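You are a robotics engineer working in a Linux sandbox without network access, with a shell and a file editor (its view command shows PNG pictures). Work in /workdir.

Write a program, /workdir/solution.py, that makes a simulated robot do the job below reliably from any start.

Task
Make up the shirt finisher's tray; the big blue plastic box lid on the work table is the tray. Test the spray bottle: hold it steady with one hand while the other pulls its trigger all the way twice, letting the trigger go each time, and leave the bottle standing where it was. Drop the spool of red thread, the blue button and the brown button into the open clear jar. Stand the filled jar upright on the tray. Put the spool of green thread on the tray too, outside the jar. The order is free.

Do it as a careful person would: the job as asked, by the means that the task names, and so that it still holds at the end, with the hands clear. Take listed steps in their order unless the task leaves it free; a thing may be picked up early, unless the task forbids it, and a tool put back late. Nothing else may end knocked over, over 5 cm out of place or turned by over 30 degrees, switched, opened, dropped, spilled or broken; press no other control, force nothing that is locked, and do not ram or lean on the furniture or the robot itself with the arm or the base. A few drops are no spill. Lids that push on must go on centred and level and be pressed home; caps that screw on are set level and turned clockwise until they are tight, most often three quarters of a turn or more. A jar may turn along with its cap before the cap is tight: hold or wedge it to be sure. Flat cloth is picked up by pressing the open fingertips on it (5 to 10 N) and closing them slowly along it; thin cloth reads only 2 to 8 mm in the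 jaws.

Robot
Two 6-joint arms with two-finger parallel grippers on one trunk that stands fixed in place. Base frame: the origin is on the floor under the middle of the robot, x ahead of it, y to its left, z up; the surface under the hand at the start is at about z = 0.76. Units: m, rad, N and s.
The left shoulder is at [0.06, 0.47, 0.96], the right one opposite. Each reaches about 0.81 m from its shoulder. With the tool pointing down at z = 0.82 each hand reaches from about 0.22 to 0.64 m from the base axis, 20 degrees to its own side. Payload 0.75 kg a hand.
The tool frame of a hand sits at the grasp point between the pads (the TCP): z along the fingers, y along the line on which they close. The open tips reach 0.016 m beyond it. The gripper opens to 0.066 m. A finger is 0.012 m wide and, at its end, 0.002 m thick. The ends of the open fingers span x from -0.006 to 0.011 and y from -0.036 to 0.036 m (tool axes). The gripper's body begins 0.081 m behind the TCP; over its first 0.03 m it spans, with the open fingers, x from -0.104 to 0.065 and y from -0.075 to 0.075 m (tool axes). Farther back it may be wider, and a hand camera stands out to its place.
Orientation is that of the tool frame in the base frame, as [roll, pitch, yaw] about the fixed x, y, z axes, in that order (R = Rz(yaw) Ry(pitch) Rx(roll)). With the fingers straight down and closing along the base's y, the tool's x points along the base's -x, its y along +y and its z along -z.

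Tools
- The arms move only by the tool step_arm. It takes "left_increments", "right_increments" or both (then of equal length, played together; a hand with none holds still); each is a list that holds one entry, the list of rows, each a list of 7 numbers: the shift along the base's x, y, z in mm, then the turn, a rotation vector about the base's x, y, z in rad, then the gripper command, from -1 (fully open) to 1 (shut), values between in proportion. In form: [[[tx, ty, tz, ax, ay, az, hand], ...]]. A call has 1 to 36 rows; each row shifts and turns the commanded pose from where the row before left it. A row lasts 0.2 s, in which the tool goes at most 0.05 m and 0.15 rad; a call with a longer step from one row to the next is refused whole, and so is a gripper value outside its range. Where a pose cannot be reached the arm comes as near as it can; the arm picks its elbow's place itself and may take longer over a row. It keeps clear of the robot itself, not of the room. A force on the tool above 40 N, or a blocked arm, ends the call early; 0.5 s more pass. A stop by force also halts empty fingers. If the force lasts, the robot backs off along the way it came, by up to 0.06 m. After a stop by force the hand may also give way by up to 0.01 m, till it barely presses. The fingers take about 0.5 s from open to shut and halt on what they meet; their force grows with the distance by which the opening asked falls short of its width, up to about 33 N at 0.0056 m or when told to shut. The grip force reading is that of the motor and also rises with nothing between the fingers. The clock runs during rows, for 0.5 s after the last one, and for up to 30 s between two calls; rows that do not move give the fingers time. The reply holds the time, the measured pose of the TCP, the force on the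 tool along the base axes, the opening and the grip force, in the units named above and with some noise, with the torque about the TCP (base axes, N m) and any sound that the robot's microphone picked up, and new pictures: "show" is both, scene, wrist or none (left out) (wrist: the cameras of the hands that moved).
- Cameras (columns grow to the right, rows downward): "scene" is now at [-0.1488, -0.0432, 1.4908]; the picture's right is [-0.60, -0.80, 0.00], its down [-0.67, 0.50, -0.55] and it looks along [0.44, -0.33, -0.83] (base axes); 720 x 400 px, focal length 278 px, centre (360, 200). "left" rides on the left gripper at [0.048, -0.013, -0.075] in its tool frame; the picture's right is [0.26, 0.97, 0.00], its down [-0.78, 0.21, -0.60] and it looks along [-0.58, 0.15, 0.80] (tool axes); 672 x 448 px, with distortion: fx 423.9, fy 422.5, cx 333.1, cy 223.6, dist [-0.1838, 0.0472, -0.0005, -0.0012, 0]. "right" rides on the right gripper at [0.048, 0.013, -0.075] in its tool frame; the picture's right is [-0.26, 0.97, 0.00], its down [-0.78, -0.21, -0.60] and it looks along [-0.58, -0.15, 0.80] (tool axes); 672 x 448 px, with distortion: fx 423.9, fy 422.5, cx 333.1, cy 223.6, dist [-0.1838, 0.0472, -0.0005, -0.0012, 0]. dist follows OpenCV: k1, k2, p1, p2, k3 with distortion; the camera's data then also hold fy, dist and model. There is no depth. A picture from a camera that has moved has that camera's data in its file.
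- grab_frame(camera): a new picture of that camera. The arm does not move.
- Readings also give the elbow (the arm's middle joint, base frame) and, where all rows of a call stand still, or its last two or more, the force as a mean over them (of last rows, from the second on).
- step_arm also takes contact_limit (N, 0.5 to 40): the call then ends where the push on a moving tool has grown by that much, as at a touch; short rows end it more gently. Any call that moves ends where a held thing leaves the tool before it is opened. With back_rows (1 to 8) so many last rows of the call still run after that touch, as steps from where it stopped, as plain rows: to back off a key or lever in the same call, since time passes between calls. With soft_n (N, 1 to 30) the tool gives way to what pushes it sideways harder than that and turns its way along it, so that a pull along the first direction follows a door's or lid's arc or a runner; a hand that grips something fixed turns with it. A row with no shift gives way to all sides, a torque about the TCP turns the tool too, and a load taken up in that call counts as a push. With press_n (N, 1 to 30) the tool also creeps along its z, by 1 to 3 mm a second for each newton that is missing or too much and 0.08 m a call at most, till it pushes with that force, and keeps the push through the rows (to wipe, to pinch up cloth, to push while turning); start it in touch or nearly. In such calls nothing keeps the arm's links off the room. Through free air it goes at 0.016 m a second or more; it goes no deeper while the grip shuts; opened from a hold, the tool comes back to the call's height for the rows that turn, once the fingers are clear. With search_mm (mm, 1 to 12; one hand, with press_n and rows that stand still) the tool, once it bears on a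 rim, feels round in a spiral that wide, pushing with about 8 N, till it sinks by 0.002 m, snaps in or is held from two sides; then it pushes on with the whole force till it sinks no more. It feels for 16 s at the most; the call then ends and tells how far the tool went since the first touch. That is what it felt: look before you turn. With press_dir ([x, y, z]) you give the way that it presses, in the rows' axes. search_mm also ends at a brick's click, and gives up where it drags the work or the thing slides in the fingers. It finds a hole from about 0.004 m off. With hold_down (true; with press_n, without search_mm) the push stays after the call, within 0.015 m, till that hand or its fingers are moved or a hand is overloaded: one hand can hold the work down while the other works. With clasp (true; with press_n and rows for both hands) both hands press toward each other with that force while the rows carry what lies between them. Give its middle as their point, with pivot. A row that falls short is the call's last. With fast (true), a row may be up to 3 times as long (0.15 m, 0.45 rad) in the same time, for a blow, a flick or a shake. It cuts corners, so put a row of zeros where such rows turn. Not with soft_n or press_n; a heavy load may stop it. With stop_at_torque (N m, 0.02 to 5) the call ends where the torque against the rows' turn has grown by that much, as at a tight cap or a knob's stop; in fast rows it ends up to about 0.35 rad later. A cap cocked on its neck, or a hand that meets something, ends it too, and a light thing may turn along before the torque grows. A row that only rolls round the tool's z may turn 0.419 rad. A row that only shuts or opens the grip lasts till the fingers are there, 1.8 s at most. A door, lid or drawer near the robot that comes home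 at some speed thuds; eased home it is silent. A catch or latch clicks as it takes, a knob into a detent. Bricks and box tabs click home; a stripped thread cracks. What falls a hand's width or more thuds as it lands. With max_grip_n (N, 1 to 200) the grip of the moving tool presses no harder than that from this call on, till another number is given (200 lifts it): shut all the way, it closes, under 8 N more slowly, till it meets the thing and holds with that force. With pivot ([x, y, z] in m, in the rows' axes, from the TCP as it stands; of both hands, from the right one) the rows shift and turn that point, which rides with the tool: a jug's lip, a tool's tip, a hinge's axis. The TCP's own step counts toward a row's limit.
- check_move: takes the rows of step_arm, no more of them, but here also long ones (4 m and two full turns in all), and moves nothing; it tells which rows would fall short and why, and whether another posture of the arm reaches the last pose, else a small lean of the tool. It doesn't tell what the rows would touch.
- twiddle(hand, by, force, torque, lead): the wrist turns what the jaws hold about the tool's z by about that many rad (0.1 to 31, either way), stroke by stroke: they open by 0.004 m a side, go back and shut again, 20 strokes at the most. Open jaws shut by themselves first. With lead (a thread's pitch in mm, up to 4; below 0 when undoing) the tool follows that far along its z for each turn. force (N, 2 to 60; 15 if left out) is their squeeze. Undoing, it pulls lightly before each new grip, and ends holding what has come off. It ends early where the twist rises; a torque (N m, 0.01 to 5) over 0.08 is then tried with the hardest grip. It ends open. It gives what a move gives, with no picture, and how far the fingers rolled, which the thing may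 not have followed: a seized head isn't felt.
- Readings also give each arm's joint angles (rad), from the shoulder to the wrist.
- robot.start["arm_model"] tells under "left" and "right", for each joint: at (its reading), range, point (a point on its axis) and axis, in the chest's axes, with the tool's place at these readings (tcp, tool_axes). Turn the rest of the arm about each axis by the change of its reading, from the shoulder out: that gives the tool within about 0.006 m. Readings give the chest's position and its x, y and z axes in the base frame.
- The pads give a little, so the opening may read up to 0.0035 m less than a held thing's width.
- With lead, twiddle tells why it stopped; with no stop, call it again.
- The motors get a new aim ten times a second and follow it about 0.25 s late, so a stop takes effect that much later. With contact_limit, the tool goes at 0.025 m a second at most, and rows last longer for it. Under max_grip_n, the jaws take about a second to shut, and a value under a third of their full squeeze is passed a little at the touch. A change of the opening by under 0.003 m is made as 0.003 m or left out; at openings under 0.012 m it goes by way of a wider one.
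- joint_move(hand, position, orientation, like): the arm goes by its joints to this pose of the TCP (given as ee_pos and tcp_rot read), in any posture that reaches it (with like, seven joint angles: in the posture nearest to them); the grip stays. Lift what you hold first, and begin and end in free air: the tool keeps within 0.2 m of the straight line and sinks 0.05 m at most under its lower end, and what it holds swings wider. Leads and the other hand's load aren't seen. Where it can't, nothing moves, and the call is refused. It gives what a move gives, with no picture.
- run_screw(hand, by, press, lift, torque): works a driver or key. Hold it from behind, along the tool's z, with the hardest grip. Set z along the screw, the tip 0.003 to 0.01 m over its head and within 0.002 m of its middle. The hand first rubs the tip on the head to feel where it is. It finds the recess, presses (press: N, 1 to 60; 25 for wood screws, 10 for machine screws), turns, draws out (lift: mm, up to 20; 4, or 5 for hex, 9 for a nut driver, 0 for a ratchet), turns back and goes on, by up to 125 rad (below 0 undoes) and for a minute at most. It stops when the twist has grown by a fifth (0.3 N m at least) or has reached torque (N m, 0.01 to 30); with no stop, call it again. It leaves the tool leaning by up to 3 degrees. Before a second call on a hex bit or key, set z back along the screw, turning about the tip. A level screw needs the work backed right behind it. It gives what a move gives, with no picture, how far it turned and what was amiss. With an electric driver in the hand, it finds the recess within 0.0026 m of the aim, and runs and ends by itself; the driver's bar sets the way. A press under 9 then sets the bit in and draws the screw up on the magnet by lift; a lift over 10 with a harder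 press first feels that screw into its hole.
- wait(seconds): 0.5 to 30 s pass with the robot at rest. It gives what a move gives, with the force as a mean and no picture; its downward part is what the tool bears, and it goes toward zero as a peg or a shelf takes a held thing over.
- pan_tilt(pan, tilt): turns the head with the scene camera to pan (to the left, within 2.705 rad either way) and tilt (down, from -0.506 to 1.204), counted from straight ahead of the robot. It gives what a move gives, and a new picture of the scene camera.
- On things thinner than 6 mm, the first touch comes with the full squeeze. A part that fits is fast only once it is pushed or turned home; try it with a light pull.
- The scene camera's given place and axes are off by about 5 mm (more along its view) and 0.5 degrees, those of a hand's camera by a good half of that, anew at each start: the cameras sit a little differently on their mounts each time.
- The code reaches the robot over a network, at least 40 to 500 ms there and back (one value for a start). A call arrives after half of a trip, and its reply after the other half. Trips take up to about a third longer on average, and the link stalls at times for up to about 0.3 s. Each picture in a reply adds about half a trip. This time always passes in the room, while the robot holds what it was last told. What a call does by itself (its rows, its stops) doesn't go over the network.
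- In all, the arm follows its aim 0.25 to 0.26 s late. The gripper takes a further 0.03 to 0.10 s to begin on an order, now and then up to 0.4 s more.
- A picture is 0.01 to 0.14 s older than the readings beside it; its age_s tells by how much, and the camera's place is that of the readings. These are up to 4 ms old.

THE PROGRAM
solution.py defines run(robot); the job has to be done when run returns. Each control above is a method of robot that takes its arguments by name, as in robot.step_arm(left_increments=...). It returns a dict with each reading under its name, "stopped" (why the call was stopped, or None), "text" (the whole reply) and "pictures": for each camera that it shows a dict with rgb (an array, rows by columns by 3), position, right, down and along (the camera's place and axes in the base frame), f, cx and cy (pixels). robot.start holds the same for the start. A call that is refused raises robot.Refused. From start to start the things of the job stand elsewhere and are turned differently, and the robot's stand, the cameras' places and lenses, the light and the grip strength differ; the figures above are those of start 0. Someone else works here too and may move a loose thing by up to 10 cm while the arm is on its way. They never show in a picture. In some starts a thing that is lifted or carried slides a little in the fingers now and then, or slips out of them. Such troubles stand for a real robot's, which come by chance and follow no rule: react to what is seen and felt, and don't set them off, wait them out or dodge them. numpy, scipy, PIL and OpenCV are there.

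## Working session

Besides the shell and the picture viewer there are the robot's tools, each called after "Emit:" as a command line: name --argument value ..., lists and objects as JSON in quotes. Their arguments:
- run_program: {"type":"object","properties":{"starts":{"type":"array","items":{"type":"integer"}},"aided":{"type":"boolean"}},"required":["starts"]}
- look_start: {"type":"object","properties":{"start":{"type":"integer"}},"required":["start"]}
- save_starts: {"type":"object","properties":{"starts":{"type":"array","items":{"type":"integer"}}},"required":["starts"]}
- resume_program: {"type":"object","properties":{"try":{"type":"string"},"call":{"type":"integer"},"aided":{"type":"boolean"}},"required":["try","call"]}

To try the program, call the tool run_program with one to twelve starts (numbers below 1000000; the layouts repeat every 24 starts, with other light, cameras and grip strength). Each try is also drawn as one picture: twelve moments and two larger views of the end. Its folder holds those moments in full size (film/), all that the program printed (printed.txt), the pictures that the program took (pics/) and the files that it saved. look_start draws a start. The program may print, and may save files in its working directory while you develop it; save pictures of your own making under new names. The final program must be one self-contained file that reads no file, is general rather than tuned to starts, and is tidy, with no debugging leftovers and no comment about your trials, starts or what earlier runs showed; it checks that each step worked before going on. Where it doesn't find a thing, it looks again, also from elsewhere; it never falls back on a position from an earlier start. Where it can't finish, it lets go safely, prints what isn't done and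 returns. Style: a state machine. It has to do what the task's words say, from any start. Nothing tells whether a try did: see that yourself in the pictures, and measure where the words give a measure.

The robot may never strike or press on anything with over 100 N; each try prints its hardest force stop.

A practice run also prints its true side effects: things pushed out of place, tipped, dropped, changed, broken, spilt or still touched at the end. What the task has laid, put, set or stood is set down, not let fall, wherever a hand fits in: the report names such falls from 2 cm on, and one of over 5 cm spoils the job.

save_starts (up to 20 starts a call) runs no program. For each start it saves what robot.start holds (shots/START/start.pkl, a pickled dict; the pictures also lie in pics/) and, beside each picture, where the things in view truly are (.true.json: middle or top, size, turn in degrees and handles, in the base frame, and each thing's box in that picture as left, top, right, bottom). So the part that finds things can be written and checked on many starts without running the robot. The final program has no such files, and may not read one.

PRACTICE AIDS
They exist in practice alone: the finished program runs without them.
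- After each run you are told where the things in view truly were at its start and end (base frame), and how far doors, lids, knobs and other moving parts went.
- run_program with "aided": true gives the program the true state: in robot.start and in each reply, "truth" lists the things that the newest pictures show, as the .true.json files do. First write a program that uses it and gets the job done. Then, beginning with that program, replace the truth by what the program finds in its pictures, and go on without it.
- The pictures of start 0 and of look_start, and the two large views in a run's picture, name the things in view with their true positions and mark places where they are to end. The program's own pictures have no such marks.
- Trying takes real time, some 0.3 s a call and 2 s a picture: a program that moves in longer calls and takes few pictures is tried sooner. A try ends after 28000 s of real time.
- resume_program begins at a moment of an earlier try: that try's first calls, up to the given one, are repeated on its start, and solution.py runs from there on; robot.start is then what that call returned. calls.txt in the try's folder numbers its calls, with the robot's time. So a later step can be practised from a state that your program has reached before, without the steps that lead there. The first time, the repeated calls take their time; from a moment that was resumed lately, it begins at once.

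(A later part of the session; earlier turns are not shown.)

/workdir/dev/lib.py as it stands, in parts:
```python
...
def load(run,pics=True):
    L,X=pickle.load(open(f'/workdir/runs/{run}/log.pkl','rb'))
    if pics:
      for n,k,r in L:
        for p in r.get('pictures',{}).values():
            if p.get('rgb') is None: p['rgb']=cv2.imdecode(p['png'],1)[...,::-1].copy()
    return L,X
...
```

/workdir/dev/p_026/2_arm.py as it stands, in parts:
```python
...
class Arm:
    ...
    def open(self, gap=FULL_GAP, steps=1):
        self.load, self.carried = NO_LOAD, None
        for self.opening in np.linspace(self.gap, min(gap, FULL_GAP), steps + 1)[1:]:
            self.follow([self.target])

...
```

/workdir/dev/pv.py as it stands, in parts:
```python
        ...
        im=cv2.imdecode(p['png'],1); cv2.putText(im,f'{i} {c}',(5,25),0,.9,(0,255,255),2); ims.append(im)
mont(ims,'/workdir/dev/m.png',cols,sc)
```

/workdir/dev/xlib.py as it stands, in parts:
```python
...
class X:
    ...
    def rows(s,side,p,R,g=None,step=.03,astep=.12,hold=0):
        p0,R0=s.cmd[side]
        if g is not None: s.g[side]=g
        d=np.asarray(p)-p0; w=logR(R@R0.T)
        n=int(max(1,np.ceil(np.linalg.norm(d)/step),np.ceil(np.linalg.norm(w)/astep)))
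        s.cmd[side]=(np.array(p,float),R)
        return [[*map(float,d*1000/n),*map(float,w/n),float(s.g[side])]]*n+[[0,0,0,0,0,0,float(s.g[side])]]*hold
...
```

Emit:
run_program --starts '[200,201,202,203,204,205]'

```text
start 200: the program ran to its end; ended at 683 s after 328 calls; force stops 0; side effects: none; picture: runs/027_start200/film.png
truly, at the start (base frame, m): spray bottle middle [0.41, -0.06, 0.86], turned 180.0 degrees; spray trigger middle [0.375, -0.079, 0.967], turned to -0.0 degrees (shut 0.0, open 20.0); thread spool middle [0.276, -0.098, 0.781], turned -141.0 degrees; pin jar middle [0.37, -0.192, 0.826], turned 52.0 degrees; button middle [0.249, -0.059, 0.762], turned -172.0 degrees; button middle [0.246, -0.281, 0.762], turned -2.0 degrees; box lid middle [0.607, -0.152, 0.772], turned 92.0 degrees; thread spool middle [0.27, -0.013, 0.781], turned -166.0 degrees; spray head middle [0.398, -0.064, 0.892], turned 180.0 degrees; cloth offcut middle [0.249, 0.147, 0.761], its own corners [[0.234, 0.176, 0.76], [0.227, 0.093, 0.76], [0.269, 0.107, 0.761], [0.264, 0.207, 0.761]], 100% lying open; folded white shirt middle [0.417, 0.289, 0.795], its own corners (two of the hem, then the upper outer ends) [[0.585, 0.317, 0.792], [0.581, 0.262, 0.793], [0.52, 0.307, 0.791], [0.516, 0.264, 0.796]], the middle of its top edge [0.607, 0.287, 0.789], 26% lying open; stiff black shirt middle [0.445, 0.278, 0.766], turned -89.0 degrees
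truly, at the end (base frame, m): spray bottle middle [0.415, -0.06, 0.86], turned -177.0 degrees; spray trigger middle [0.381, -0.081, 0.967], turned to -0.0 degrees (shut 0.0, open 20.0); thread spool middle [0.556, -0.122, 0.808], turned 63.0 degrees; pin jar middle [0.546, -0.122, 0.845], turned -53.0 degrees; box lid middle [0.607, -0.152, 0.772], turned 92.0 degrees; thread spool middle [0.535, -0.241, 0.801], turned -46.0 degrees; iron heat dial middle [0.307, 0.507, 0.853], turned to 0.0 degrees (shut 0.0, open 270.0); iron middle [0.3, 0.505, 0.867], turned -166.0 degrees; folded white shirt middle [0.417, 0.289, 0.795], its own corners (two of the hem, then the upper outer ends) [[0.585, 0.317, 0.792], [0.581, 0.262, 0.793], [0.52, 0.307, 0.791], [0.516, 0.264, 0.796]], the middle of its top edge [0.607, 0.287, 0.789], 26% lying open; stiff black shirt middle [0.458, 0.31, 0.779], turned -87.0 degrees; hang tag middle [0.516, 0.304, 0.803], its own corners [[0.55, 0.269, 0.8], [0.528, 0.351, 0.8], [0.483, 0.339, 0.803], [0.505, 0.257, 0.803]], 100% lying open
truly, parts that move: spray trigger turns from 0 (shut) to 20 (open) degrees: -0 at the start, -0 to 20 on the way, -0 at the end; iron heat dial turns from 0 (shut) to 270 (open) degrees: 0 at the start, 0 to 0 on the way, 0 at the end
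The job is done.

start 201: the program ran to its end; ended at 739 s after 300 calls; force stops 0; side effects: none; picture: runs/027_start201/film.png
truly, at the start (base frame, m): spray bottle middle [0.41, -0.06, 0.86], turned -180.0 degrees; spray trigger middle [0.375, -0.079, 0.967], turned to -0.0 degrees (shut 0.0, open 20.0); thread spool middle [0.299, -0.229, 0.781], turned -21.0 degrees; pin jar middle [0.278, -0.12, 0.826], turned 25.0 degrees; button middle [0.368, -0.128, 0.762], turned -104.0 degrees; button middle [0.444, -0.359, 0.762], turned -10.0 degrees; box lid middle [0.6, -0.14, 0.772], turned -90.0 degrees; thread spool middle [0.419, 0.034, 0.781], turned -44.0 degrees; spray head middle [0.398, -0.064, 0.892], turned 180.0 degrees; cloth offcut middle [0.249, 0.147, 0.761], its own corners [[0.234, 0.176, 0.76], [0.227, 0.093, 0.76], [0.269, 0.107, 0.761], [0.264, 0.207, 0.761]], 100% lying open; folded white shirt middle [0.417, 0.29, 0.795], its own corners (two of the hem, then the upper outer ends) [[0.584, 0.317, 0.792], [0.581, 0.262, 0.793], [0.52, 0.307, 0.791], [0.516, 0.264, 0.796]], the middle of its top edge [0.606, 0.287, 0.789], 26% lying open; stiff black shirt middle [0.445, 0.278, 0.766], turned -89.0 degrees; tag string middle [0.541, 0.247, 0.802]; stiff black shirt middle [0.458, 0.31, 0.779], turned -87.0 degrees
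truly, at the end (base frame, m): spray bottle middle [0.414, -0.064, 0.86], turned -172.0 degrees; spray trigger middle [0.382, -0.087, 0.967], turned to -0.0 degrees (shut 0.0, open 20.0); thread spool middle [0.547, -0.171, 0.811], turned 25.0 degrees; pin jar middle [0.533, -0.167, 0.845], turned 75.0 degrees; button middle [0.529, -0.161, 0.785], turned -83.0 degrees; box lid middle [0.6, -0.14, 0.772], turned -90.0 degrees; thread spool middle [0.628, -0.23, 0.801], turned 33.0 degrees; iron heat dial middle [0.307, 0.507, 0.853], turned to 0.0 degrees (shut 0.0, open 270.0); iron middle [0.3, 0.505, 0.867], turned -166.0 degrees; folded white shirt middle [0.417, 0.29, 0.795], its own corners (two of the hem, then the upper outer ends) [[0.584, 0.317, 0.792], [0.581, 0.262, 0.793], [0.52, 0.307, 0.791], [0.516, 0.264, 0.796]], the middle of its top edge [0.606, 0.287, 0.789], 26% lying open; stiff black shirt middle [0.458, 0.31, 0.779], turned -87.0 degrees; hang tag middle [0.516, 0.304, 0.803], its own corners [[0.55, 0.269, 0.8], [0.528, 0.351, 0.8], [0.483, 0.339, 0.803], [0.505, 0.257, 0.803]], 100% lying open
truly, parts that move: spray trigger turns from 0 (shut) to 20 (open) degrees: -0 at the start, -0 to 20 on the way, -0 at the end; iron heat dial turns from 0 (shut) to 270 (open) degrees: 0 at the start, 0 to 0 on the way, 0 at the end
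The job is done.

start 202: the program ran to its end; ended at 673 s after 310 calls; force stops 0; side effects: none; picture: runs/027_start202/film.png
truly, at the start (base frame, m): spray bottle middle [0.41, -0.11, 0.86], turned 180.0 degrees; spray trigger middle [0.375, -0.129, 0.967], turned to -0.0 degrees (shut 0.0, open 20.0); thread spool middle [0.334, -0.026, 0.781], turned -34.0 degrees; pin jar middle [0.33, -0.241, 0.826], turned -128.0 degrees; button middle [0.315, -0.351, 0.762], turned 80.0 degrees; button middle [0.287, -0.327, 0.762], turned 1.0 degrees; box lid middle [0.6, -0.19, 0.772], turned -90.0 degrees; thread spool middle [0.392, -0.041, 0.781], turned -15.0 degrees; iron heat dial middle [0.307, 0.457, 0.853], turned to 0.0 degrees (shut 0.0, open 270.0); iron middle [0.3, 0.455, 0.867], turned -166.0 degrees; spray head middle [0.398, -0.114, 0.892], turned 180.0 degrees; folded white shirt middle [0.417, 0.239, 0.795], its own corners (two of the hem, then the upper outer ends) [[0.585, 0.267, 0.792], [0.581, 0.212, 0.793], [0.52, 0.257, 0.791], [0.516, 0.214, 0.796]], the middle of its top edge [0.607, 0.237, 0.789], 26% lying open; hang tag middle [0.516, 0.254, 0.803], its own corners [[0.55, 0.219, 0.8], [0.528, 0.301, 0.8], [0.483, 0.289, 0.803], [0.505, 0.207, 0.803]], 100% lying open; stiff black shirt middle [0.458, 0.26, 0.779], turned -87.0 degrees; tag string middle [0.541, 0.197, 0.802]
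truly, at the end (base frame, m): spray bottle middle [0.415, -0.109, 0.86], turned -180.0 degrees; spray trigger middle [0.379, -0.128, 0.967], turned to -0.0 degrees (shut 0.0, open 20.0); thread spool middle [0.533, -0.1, 0.798], turned -77.0 degrees; pin jar middle [0.536, -0.103, 0.845], turned 158.0 degrees; box lid middle [0.6, -0.19, 0.772], turned -90.0 degrees; thread spool middle [0.521, -0.272, 0.801], turned -11.0 degrees; iron heat dial middle [0.307, 0.457, 0.853], turned to 0.0 degrees (shut 0.0, open 270.0); iron middle [0.3, 0.455, 0.867], turned -166.0 degrees; spray head middle [0.403, -0.114, 0.892], turned -180.0 degrees; folded white shirt middle [0.417, 0.239, 0.795], its own corners (two of the hem, then the upper outer ends) [[0.585, 0.267, 0.792], [0.581, 0.212, 0.793], [0.52, 0.257, 0.791], [0.516, 0.214, 0.796]], the middle of its top edge [0.607, 0.237, 0.789], 26% lying open
truly, parts that move: spray trigger turns from 0 (shut) to 20 (open) degrees: -0 at the start, -0 to 20 on the way, -0 at the end; iron heat dial turns from 0 (shut) to 270 (open) degrees: 0 at the start, 0 to 0 on the way, 0 at the end
The job is done.

start 203: the program ran to its end; ended at 640 s after 312 calls; force stops 0; side effects: none; picture: runs/027_start203/film.png
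truly, at the start (base frame, m): spray bottle middle [0.46, -0.11, 0.86], turned 180.0 degrees; spray trigger middle [0.425, -0.129, 0.967], turned to -0.0 degrees (shut 0.0, open 20.0); thread spool middle [0.295, -0.134, 0.781], turned 141.0 degrees; pin jar middle [0.437, -0.268, 0.826], turned 97.0 degrees; button middle [0.33, -0.262, 0.762], turned 62.0 degrees; button middle [0.366, -0.305, 0.762], turned -129.0 degrees; box lid middle [0.65, -0.213, 0.772], turned -90.0 degrees; thread spool middle [0.376, -0.053, 0.781], turned -124.0 degrees; iron heat dial middle [0.357, 0.457, 0.853], turned to 0.0 degrees (shut 0.0, open 270.0); iron middle [0.35, 0.455, 0.867], turned -166.0 degrees; spray head middle [0.448, -0.114, 0.892], turned 180.0 degrees; folded white shirt middle [0.467, 0.239, 0.795], its own corners (two of the hem, then the upper outer ends) [[0.635, 0.267, 0.792], [0.631, 0.212, 0.793], [0.57, 0.257, 0.791], [0.566, 0.214, 0.796]], the middle of its top edge [0.657, 0.237, 0.789], 26% lying open; stiff black shirt middle [0.508, 0.26, 0.779], turned -87.0 degrees; hang tag middle [0.566, 0.254, 0.803], its own corners [[0.6, 0.219, 0.8], [0.578, 0.301, 0.8], [0.533, 0.289, 0.803], [0.555, 0.207, 0.803]], 100% lying open
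truly, at the end (base frame, m): spray bottle middle [0.461, -0.103, 0.86], turned -180.0 degrees; spray trigger middle [0.426, -0.122, 0.967], turned to -0.0 degrees (shut 0.0, open 20.0); thread spool middle [0.584, -0.121, 0.798], turned -40.0 degrees; pin jar middle [0.587, -0.123, 0.845], turned 4.0 degrees; button middle [0.596, -0.125, 0.785], turned -31.0 degrees; button middle [0.58, -0.148, 0.794], turned 153.0 degrees; box lid middle [0.65, -0.213, 0.772], turned -90.0 degrees; thread spool middle [0.572, -0.242, 0.801], turned -154.0 degrees; iron heat dial middle [0.357, 0.457, 0.853], turned to 0.0 degrees (shut 0.0, open 270.0); iron middle [0.35, 0.455, 0.867], turned -166.0 degrees; spray head middle [0.45, -0.108, 0.892], turned -180.0 degrees
truly, parts that move: spray trigger turns from 0 (shut) to 20 (open) degrees: -0 at the start, -0 to 20 on the way, -0 at the end; iron heat dial turns from 0 (shut) to 270 (open) degrees: 0 at the start, 0 to 0 on the way, 0 at the end
The job is done.

start 204: the program ran to its end; ended at 722 s after 315 calls; force stops 0; side effects: none; picture: runs/027_start204/film.png
truly, at the start (base frame, m): spray bottle middle [0.41, -0.06, 0.86], turned -180.0 degrees; spray trigger middle [0.375, -0.079, 0.967], turned to -0.0 degrees (shut 0.0, open 20.0); thread spool middle [0.388, -0.132, 0.781], turned 17.0 degrees; pin jar middle [0.382, -0.335, 0.826], turned 24.0 degrees; box lid middle [0.6, -0.14, 0.772], turned -90.0 degrees; thread spool middle [0.414, 0.016, 0.781], turned -16.0 degrees; iron heat dial middle [0.307, 0.507, 0.853], turned to 0.0 degrees (shut 0.0, open 270.0); iron middle [0.3, 0.505, 0.867], turned -166.0 degrees; spray head middle [0.398, -0.064, 0.892],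 turned 180.0 degrees; folded white shirt middle [0.417, 0.29, 0.795], its own corners (two of the hem, then the upper outer ends) [[0.584, 0.317, 0.792], [0.581, 0.262, 0.793], [0.52, 0.307, 0.791], [0.516, 0.264, 0.796]], the middle of its top edge [0.606, 0.287, 0.789], 26% lying open; hang tag middle [0.516, 0.304, 0.803], its own corners [[0.55, 0.269, 0.8], [0.528, 0.351, 0.8], [0.483, 0.339, 0.803], [0.505, 0.257, 0.803]], 100% lying open; stiff black shirt middle [0.458, 0.31, 0.779], turned -87.0 degrees; tag string middle [0.541, 0.247, 0.802]
truly, at the end (base frame, m): spray bottle middle [0.414, -0.06, 0.86], turned -171.0 degrees; spray trigger middle [0.382, -0.084, 0.967], turned to -0.0 degrees (shut 0.0, open 20.0); thread spool middle [0.542, -0.153, 0.809], turned -50.0 degrees; pin jar middle [0.537, -0.165, 0.845], turned -21.0 degrees; button middle [0.53, -0.177, 0.785], turned -139.0 degrees; button middle [0.54, -0.162, 0.787], turned 82.0 degrees; box lid middle [0.6, -0.14, 0.772], turned -90.0 degrees; thread spool middle [0.63, -0.224, 0.801], turned 58.0 degrees; iron heat dial middle [0.307, 0.507, 0.853], turned to 0.0 degrees (shut 0.0, open 270.0); iron middle [0.3, 0.505, 0.867], turned -166.0 degrees; folded white shirt middle [0.417, 0.29, 0.795], its own corners (two of the hem, then the upper outer ends) [[0.584, 0.317, 0.792], [0.581, 0.262, 0.793], [0.52, 0.307, 0.791], [0.516, 0.264, 0.796]], the middle of its top edge [0.606, 0.287, 0.789], 26% lying open; stiff black shirt middle [0.458, 0.31, 0.779], turned -87.0 degrees; hang tag middle [0.516, 0.304, 0.803], its own corners [[0.55, 0.269, 0.8], [0.528, 0.351, 0.8], [0.483, 0.339, 0.803], [0.505, 0.257, 0.803]], 100% lying open
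truly, parts that move: spray trigger turns from 0 (shut) to 20 (open) degrees: -0 at the start, -0 to 20 on the way, -0 at the end; iron heat dial turns from 0 (shut) to 270 (open) degrees: 0 at the start, 0 to 0 on the way, 0 at the end
red spool: it is no longer where it was
The job is done.

start 205: the program ran to its end; ended at 664 s after 338 calls; force stops 0; side effects: none; picture: runs/027_start205/film.png
truly, at the start (base frame, m): spray bottle middle [0.41, -0.06, 0.86], turned 180.0 degrees; spray trigger middle [0.375, -0.079, 0.967], turned to -0.0 degrees (shut 0.0, open 20.0); thread spool middle [0.246, -0.071, 0.781], turned 163.0 degrees; pin jar middle [0.399, -0.215, 0.826], turned 144.0 degrees; button middle [0.364, -0.339, 0.762], turned 42.0 degrees; box lid middle [0.6, -0.14, 0.772], turned -90.0 degrees; thread spool middle [0.258, 0.005, 0.781], turned -172.0 degrees; spray head middle [0.398, -0.064, 0.892], turned 180.0 degrees; cloth offcut middle [0.249, 0.147, 0.761], its own corners [[0.234, 0.176, 0.76], [0.227, 0.093, 0.76], [0.269, 0.107, 0.761], [0.264, 0.207, 0.761]], 100% lying open; folded white shirt middle [0.417, 0.289, 0.795], its own corners (two of the hem, then the upper outer ends) [[0.585, 0.317, 0.792], [0.581, 0.262, 0.793], [0.52, 0.307, 0.791], [0.516, 0.264, 0.796]], the middle of its top edge [0.607, 0.287, 0.789], 26% lying open; stiff black shirt middle [0.445, 0.278, 0.766], turned -89.0 degrees; tag string middle [0.541, 0.247, 0.802]; stiff black shirt middle [0.458, 0.31, 0.779], turned -87.0 degrees; hang tag middle [0.516, 0.304, 0.803], its own corners [[0.55, 0.269, 0.8], [0.528, 0.351, 0.8], [0.483, 0.339, 0.803], [0.505, 0.257, 0.803]], 100% lying open
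truly, at the end (base frame, m): spray bottle middle [0.417, -0.058, 0.86], turned -175.0 degrees; spray trigger middle [0.384, -0.08, 0.967], turned to -0.0 degrees (shut 0.0, open 20.0); thread spool middle [0.533, -0.109, 0.801], turned 106.0 degrees; pin jar middle [0.538, -0.109, 0.845], turned 39.0 degrees; box lid middle [0.6, -0.14, 0.772], turned -90.0 degrees; thread spool middle [0.522, -0.227, 0.801], turned -173.0 degrees; iron heat dial middle [0.307, 0.507, 0.853], turned to 0.0 degrees (shut 0.0, open 270.0); iron middle [0.3, 0.505, 0.867], turned -166.0 degrees; folded white shirt middle [0.417, 0.289, 0.795], its own corners (two of the hem, then the upper outer ends) [[0.585, 0.317, 0.792], [0.581, 0.262, 0.793], [0.52, 0.307, 0.791], [0.516, 0.264, 0.796]], the middle of its top edge [0.607, 0.287, 0.789], 26% lying open; stiff black shirt middle [0.458, 0.31, 0.779], turned -87.0 degrees; hang tag middle [0.516, 0.304, 0.803], its own corners [[0.55, 0.269, 0.8], [0.528, 0.351, 0.8], [0.483, 0.339, 0.803], [0.505, 0.257, 0.803]], 100% lying open; stiff black shirt middle [0.445, 0.278, 0.766], turned -89.0 degrees
truly, parts that move: spray trigger turns from 0 (shut) to 20 (open) degrees: -0 at the start, -0 to 20 on the way, -0 at the end; iron heat dial turns from 0 (shut) to 270 (open) degrees: 0 at the start, 0 to 0 on the way, 0 at the end
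The job is done.
```

```bash
cd /workdir/runs/027_start200; ls; ls pics | wc -l; ls pics | tail -32 | tr '\n' ' '; ls film; cat pics/$(ls pics | grep json | tail -1) | head -c 700; echo; tail -45 calls.txt | cut -c1-140
```

```text
calls.txt
film
film.png
pics
printed.txt
solution.py
132
227_right.json 227_right.png 233_right.json 233_right.png 236_right.json 236_right.png 240_right.json 240_right.png 246_right.json 246_right.png 251_right.json 251_right.png 263_right.json 263_right.png 269_left.json 269_left.png 271_left.json 271_left.png 285_right.json 285_right.png 292_right.json 292_right.png 303_right.json 303_right.png 315_right.json 315_right.png 327_right.json 327_right.png 342_right.json 342_right.png 370_right.json 370_right.png 00_0s.png
01_28s.png
02_58s.png
03_87s.png
04_117s.png
05_189s.png
06_236s.png
07_297s.png
08_371s.png
09_460s.png
10_575s.png
11_683s.png
{"position": [0.4628, -0.3219, 1.1824], "right": [-0.5882, -0.6424, -0.4913], "down": [-0.8046, 0.4028, 0.4364], "along": [-0.0826, 0.652, -0.7537], "f": 423.9, "cx": 333.1, "cy": 223.6, "fy": 422.5, "dist": [-0.1838, 0.0472, -0.0005, -0.0012, 0], "model": "radial", "age_s": 0.038}
284 596.1 s step_arm
285 597.2 s step_arm
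286 598.3 s step_arm
287 598.5 s grab_frame
288 601.1 s step_arm
289 602.2 s step_arm
290 603.3 s step_arm
291 605.0 s step_arm
292 606.1 s step_arm
293 607.2 s step_arm
294 608.1 s step_arm
295 609.5 s step_arm
296 610.9 s step_arm
297 612.6 s step_arm
298 614.0 s step_arm
299 615.4 s step_arm
300 616.9 s step_arm
301 617.0 s grab_frame
302 618.6 s step_arm
303 620.1 s step_arm
304 621.5 s step_arm
305 623.2 s step_arm
306 624.2 s step_arm
307 625.3 s step_arm
308 626.4 s step_arm
309 627.5 s step_arm
310 630.6 s step_arm
311 632.0 s joint_move
312 637.1 s step_arm
313 638.6 s joint_move
314 644.0 s step_arm
315 645.4 s step_arm
316 646.8 s step_arm
317 648.2 s step_arm
318 649.9 s step_arm
319 651.0 s step_arm
320 652.2 s step_arm
321 653.3 s step_arm
322 656.0 s step_arm
323 656.9 s joint_move
324 664.8 s step_arm
325 666.3 s step_arm
326 674.2 s step_arm
327 674.4 s grab_frame
328 682.6 s step_arm
```

View /workdir/runs/027_start200/film.png

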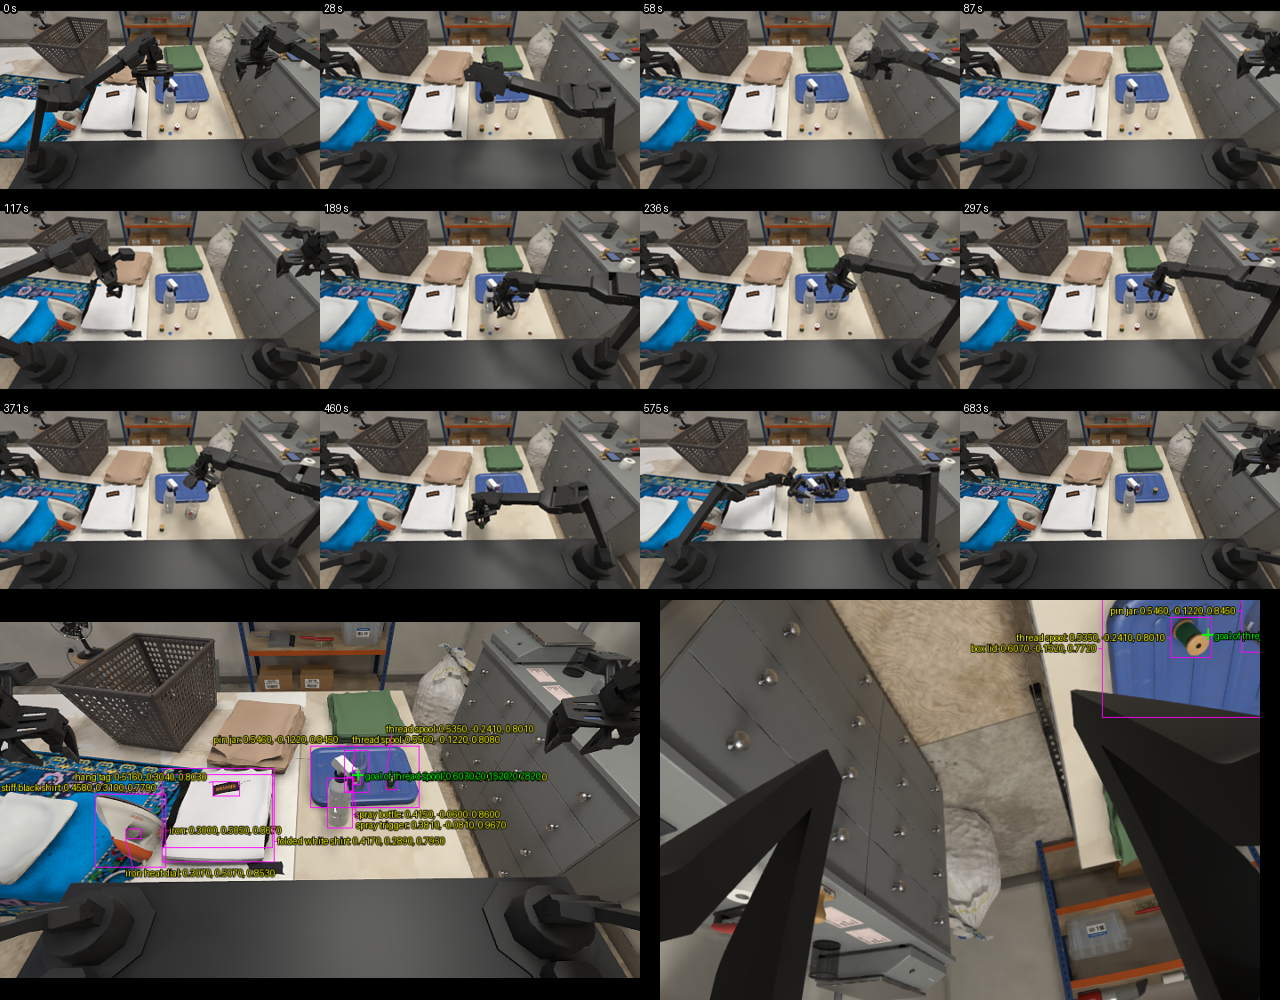

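```bash
cd /workdir/dev; cat > ver.py <<'E'
"""ver.py run start:jx0,jy0,jx1,jy1,bx,by ...  -> m.png: jar bottoms (4 crops) and the two squeezes per try"""
import sys,glob,json,cv2,numpy as np
S=250; rows=[]
def proj(c,p):
    R=np.array([c['right'],c['down'],c['along']]); l=R@(np.array(p)-c['position'])
    if l[2]<.03: return None,1
    x=l[:2]/l[2]; r=x@x
    if r>1.3: return None,1
    x=x*(1+c['dist'][0]*r+c['dist'][1]*r*r); return np.array([c['cx']+c['f']*x[0],c['cy']+c['fy']*x[1]]),l[2]
for a in sys.argv[2:]:
    s,v=a.split(':'); v=list(map(float,v.split(',')))
    F=sorted(f for f in glob.glob(f'/workdir/runs/{sys.argv[1]}_start{s}/pics/*.json') if 'scene' not in f and 'true' not in f)
    C=[json.load(open(f)) for f in F]; I=lambda k:cv2.imread(F[k][:-4]+'png'); tiles=[]
    def label(im,k): cv2.putText(im,s+' '+F[k].split('/')[-1][:5],(3,14),0,.5,(0,255,255),1); return im
    def crops(p,ks):
        out=[]
        for k in ks:
            px,z=proj(C[k],p)
            if px is None or not(25<px[0]<647 and 25<px[1]<423): continue
            h=423*.05/z; m=S/2/h; im=cv2.warpAffine(I(k),np.array([[m,0,S/2-m*px[0]],[0,m,S/2-m*px[1]]]),(S,S),flags=cv2.INTER_CUBIC)
            if (im[50:-50,50:-50].max(2)<48).mean()<.15: out.append((k,z,label(im,k)))
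        return out
    d=np.array([np.linalg.norm(np.array(c['position'])-[v[4]-.012,v[5]-.006,.96]) for c in C]); late=np.arange(len(C))>=len(C)-12
    sq=sorted(np.argsort(np.where(late,d,9))[:2])
    on=[k for k,c in enumerate(C) if np.linalg.norm(np.array(c['position'])-[v[2],v[3],1.0])<.12 and k>20]; t=on[0] if on else len(C)*2//3
    A=[c for c in crops([v[0],v[1],.775],range(18,t)) if .2<c[1]<.36]; B=sorted(crops([v[2],v[3],.794],range(t+1,len(C))),key=lambda c:c[1])
    A=[A[i] for i in np.unique(np.linspace(0,len(A)-1,3).round().astype(int))][-2:] if A else []
    tiles=[c[2] for c in A+B[:4-len(A)]]; tiles+=[np.zeros((S,S,3),np.uint8)]*(4-len(tiles))
    tiles+=[label(cv2.resize(I(k),(S*3//2,S),interpolation=cv2.INTER_AREA),k) for k in sq]; rows.append(np.hstack(tiles))
cv2.imwrite('/workdir/dev/m.png',np.vstack(rows))
E
python3 ver.py 027 200:.37,-.192,.546,-.122,.41,-.06 201:.278,-.12,.533,-.167,.41,-.06 202:.33,-.241,.536,-.103,.41,-.11 203:.437,-.268,.587,-.123,.46,-.11 204:.382,-.335,.537,-.165,.41,-.06 205:.399,-.215,.538,-.109,.41,-.06
```

```text
(no output)
```

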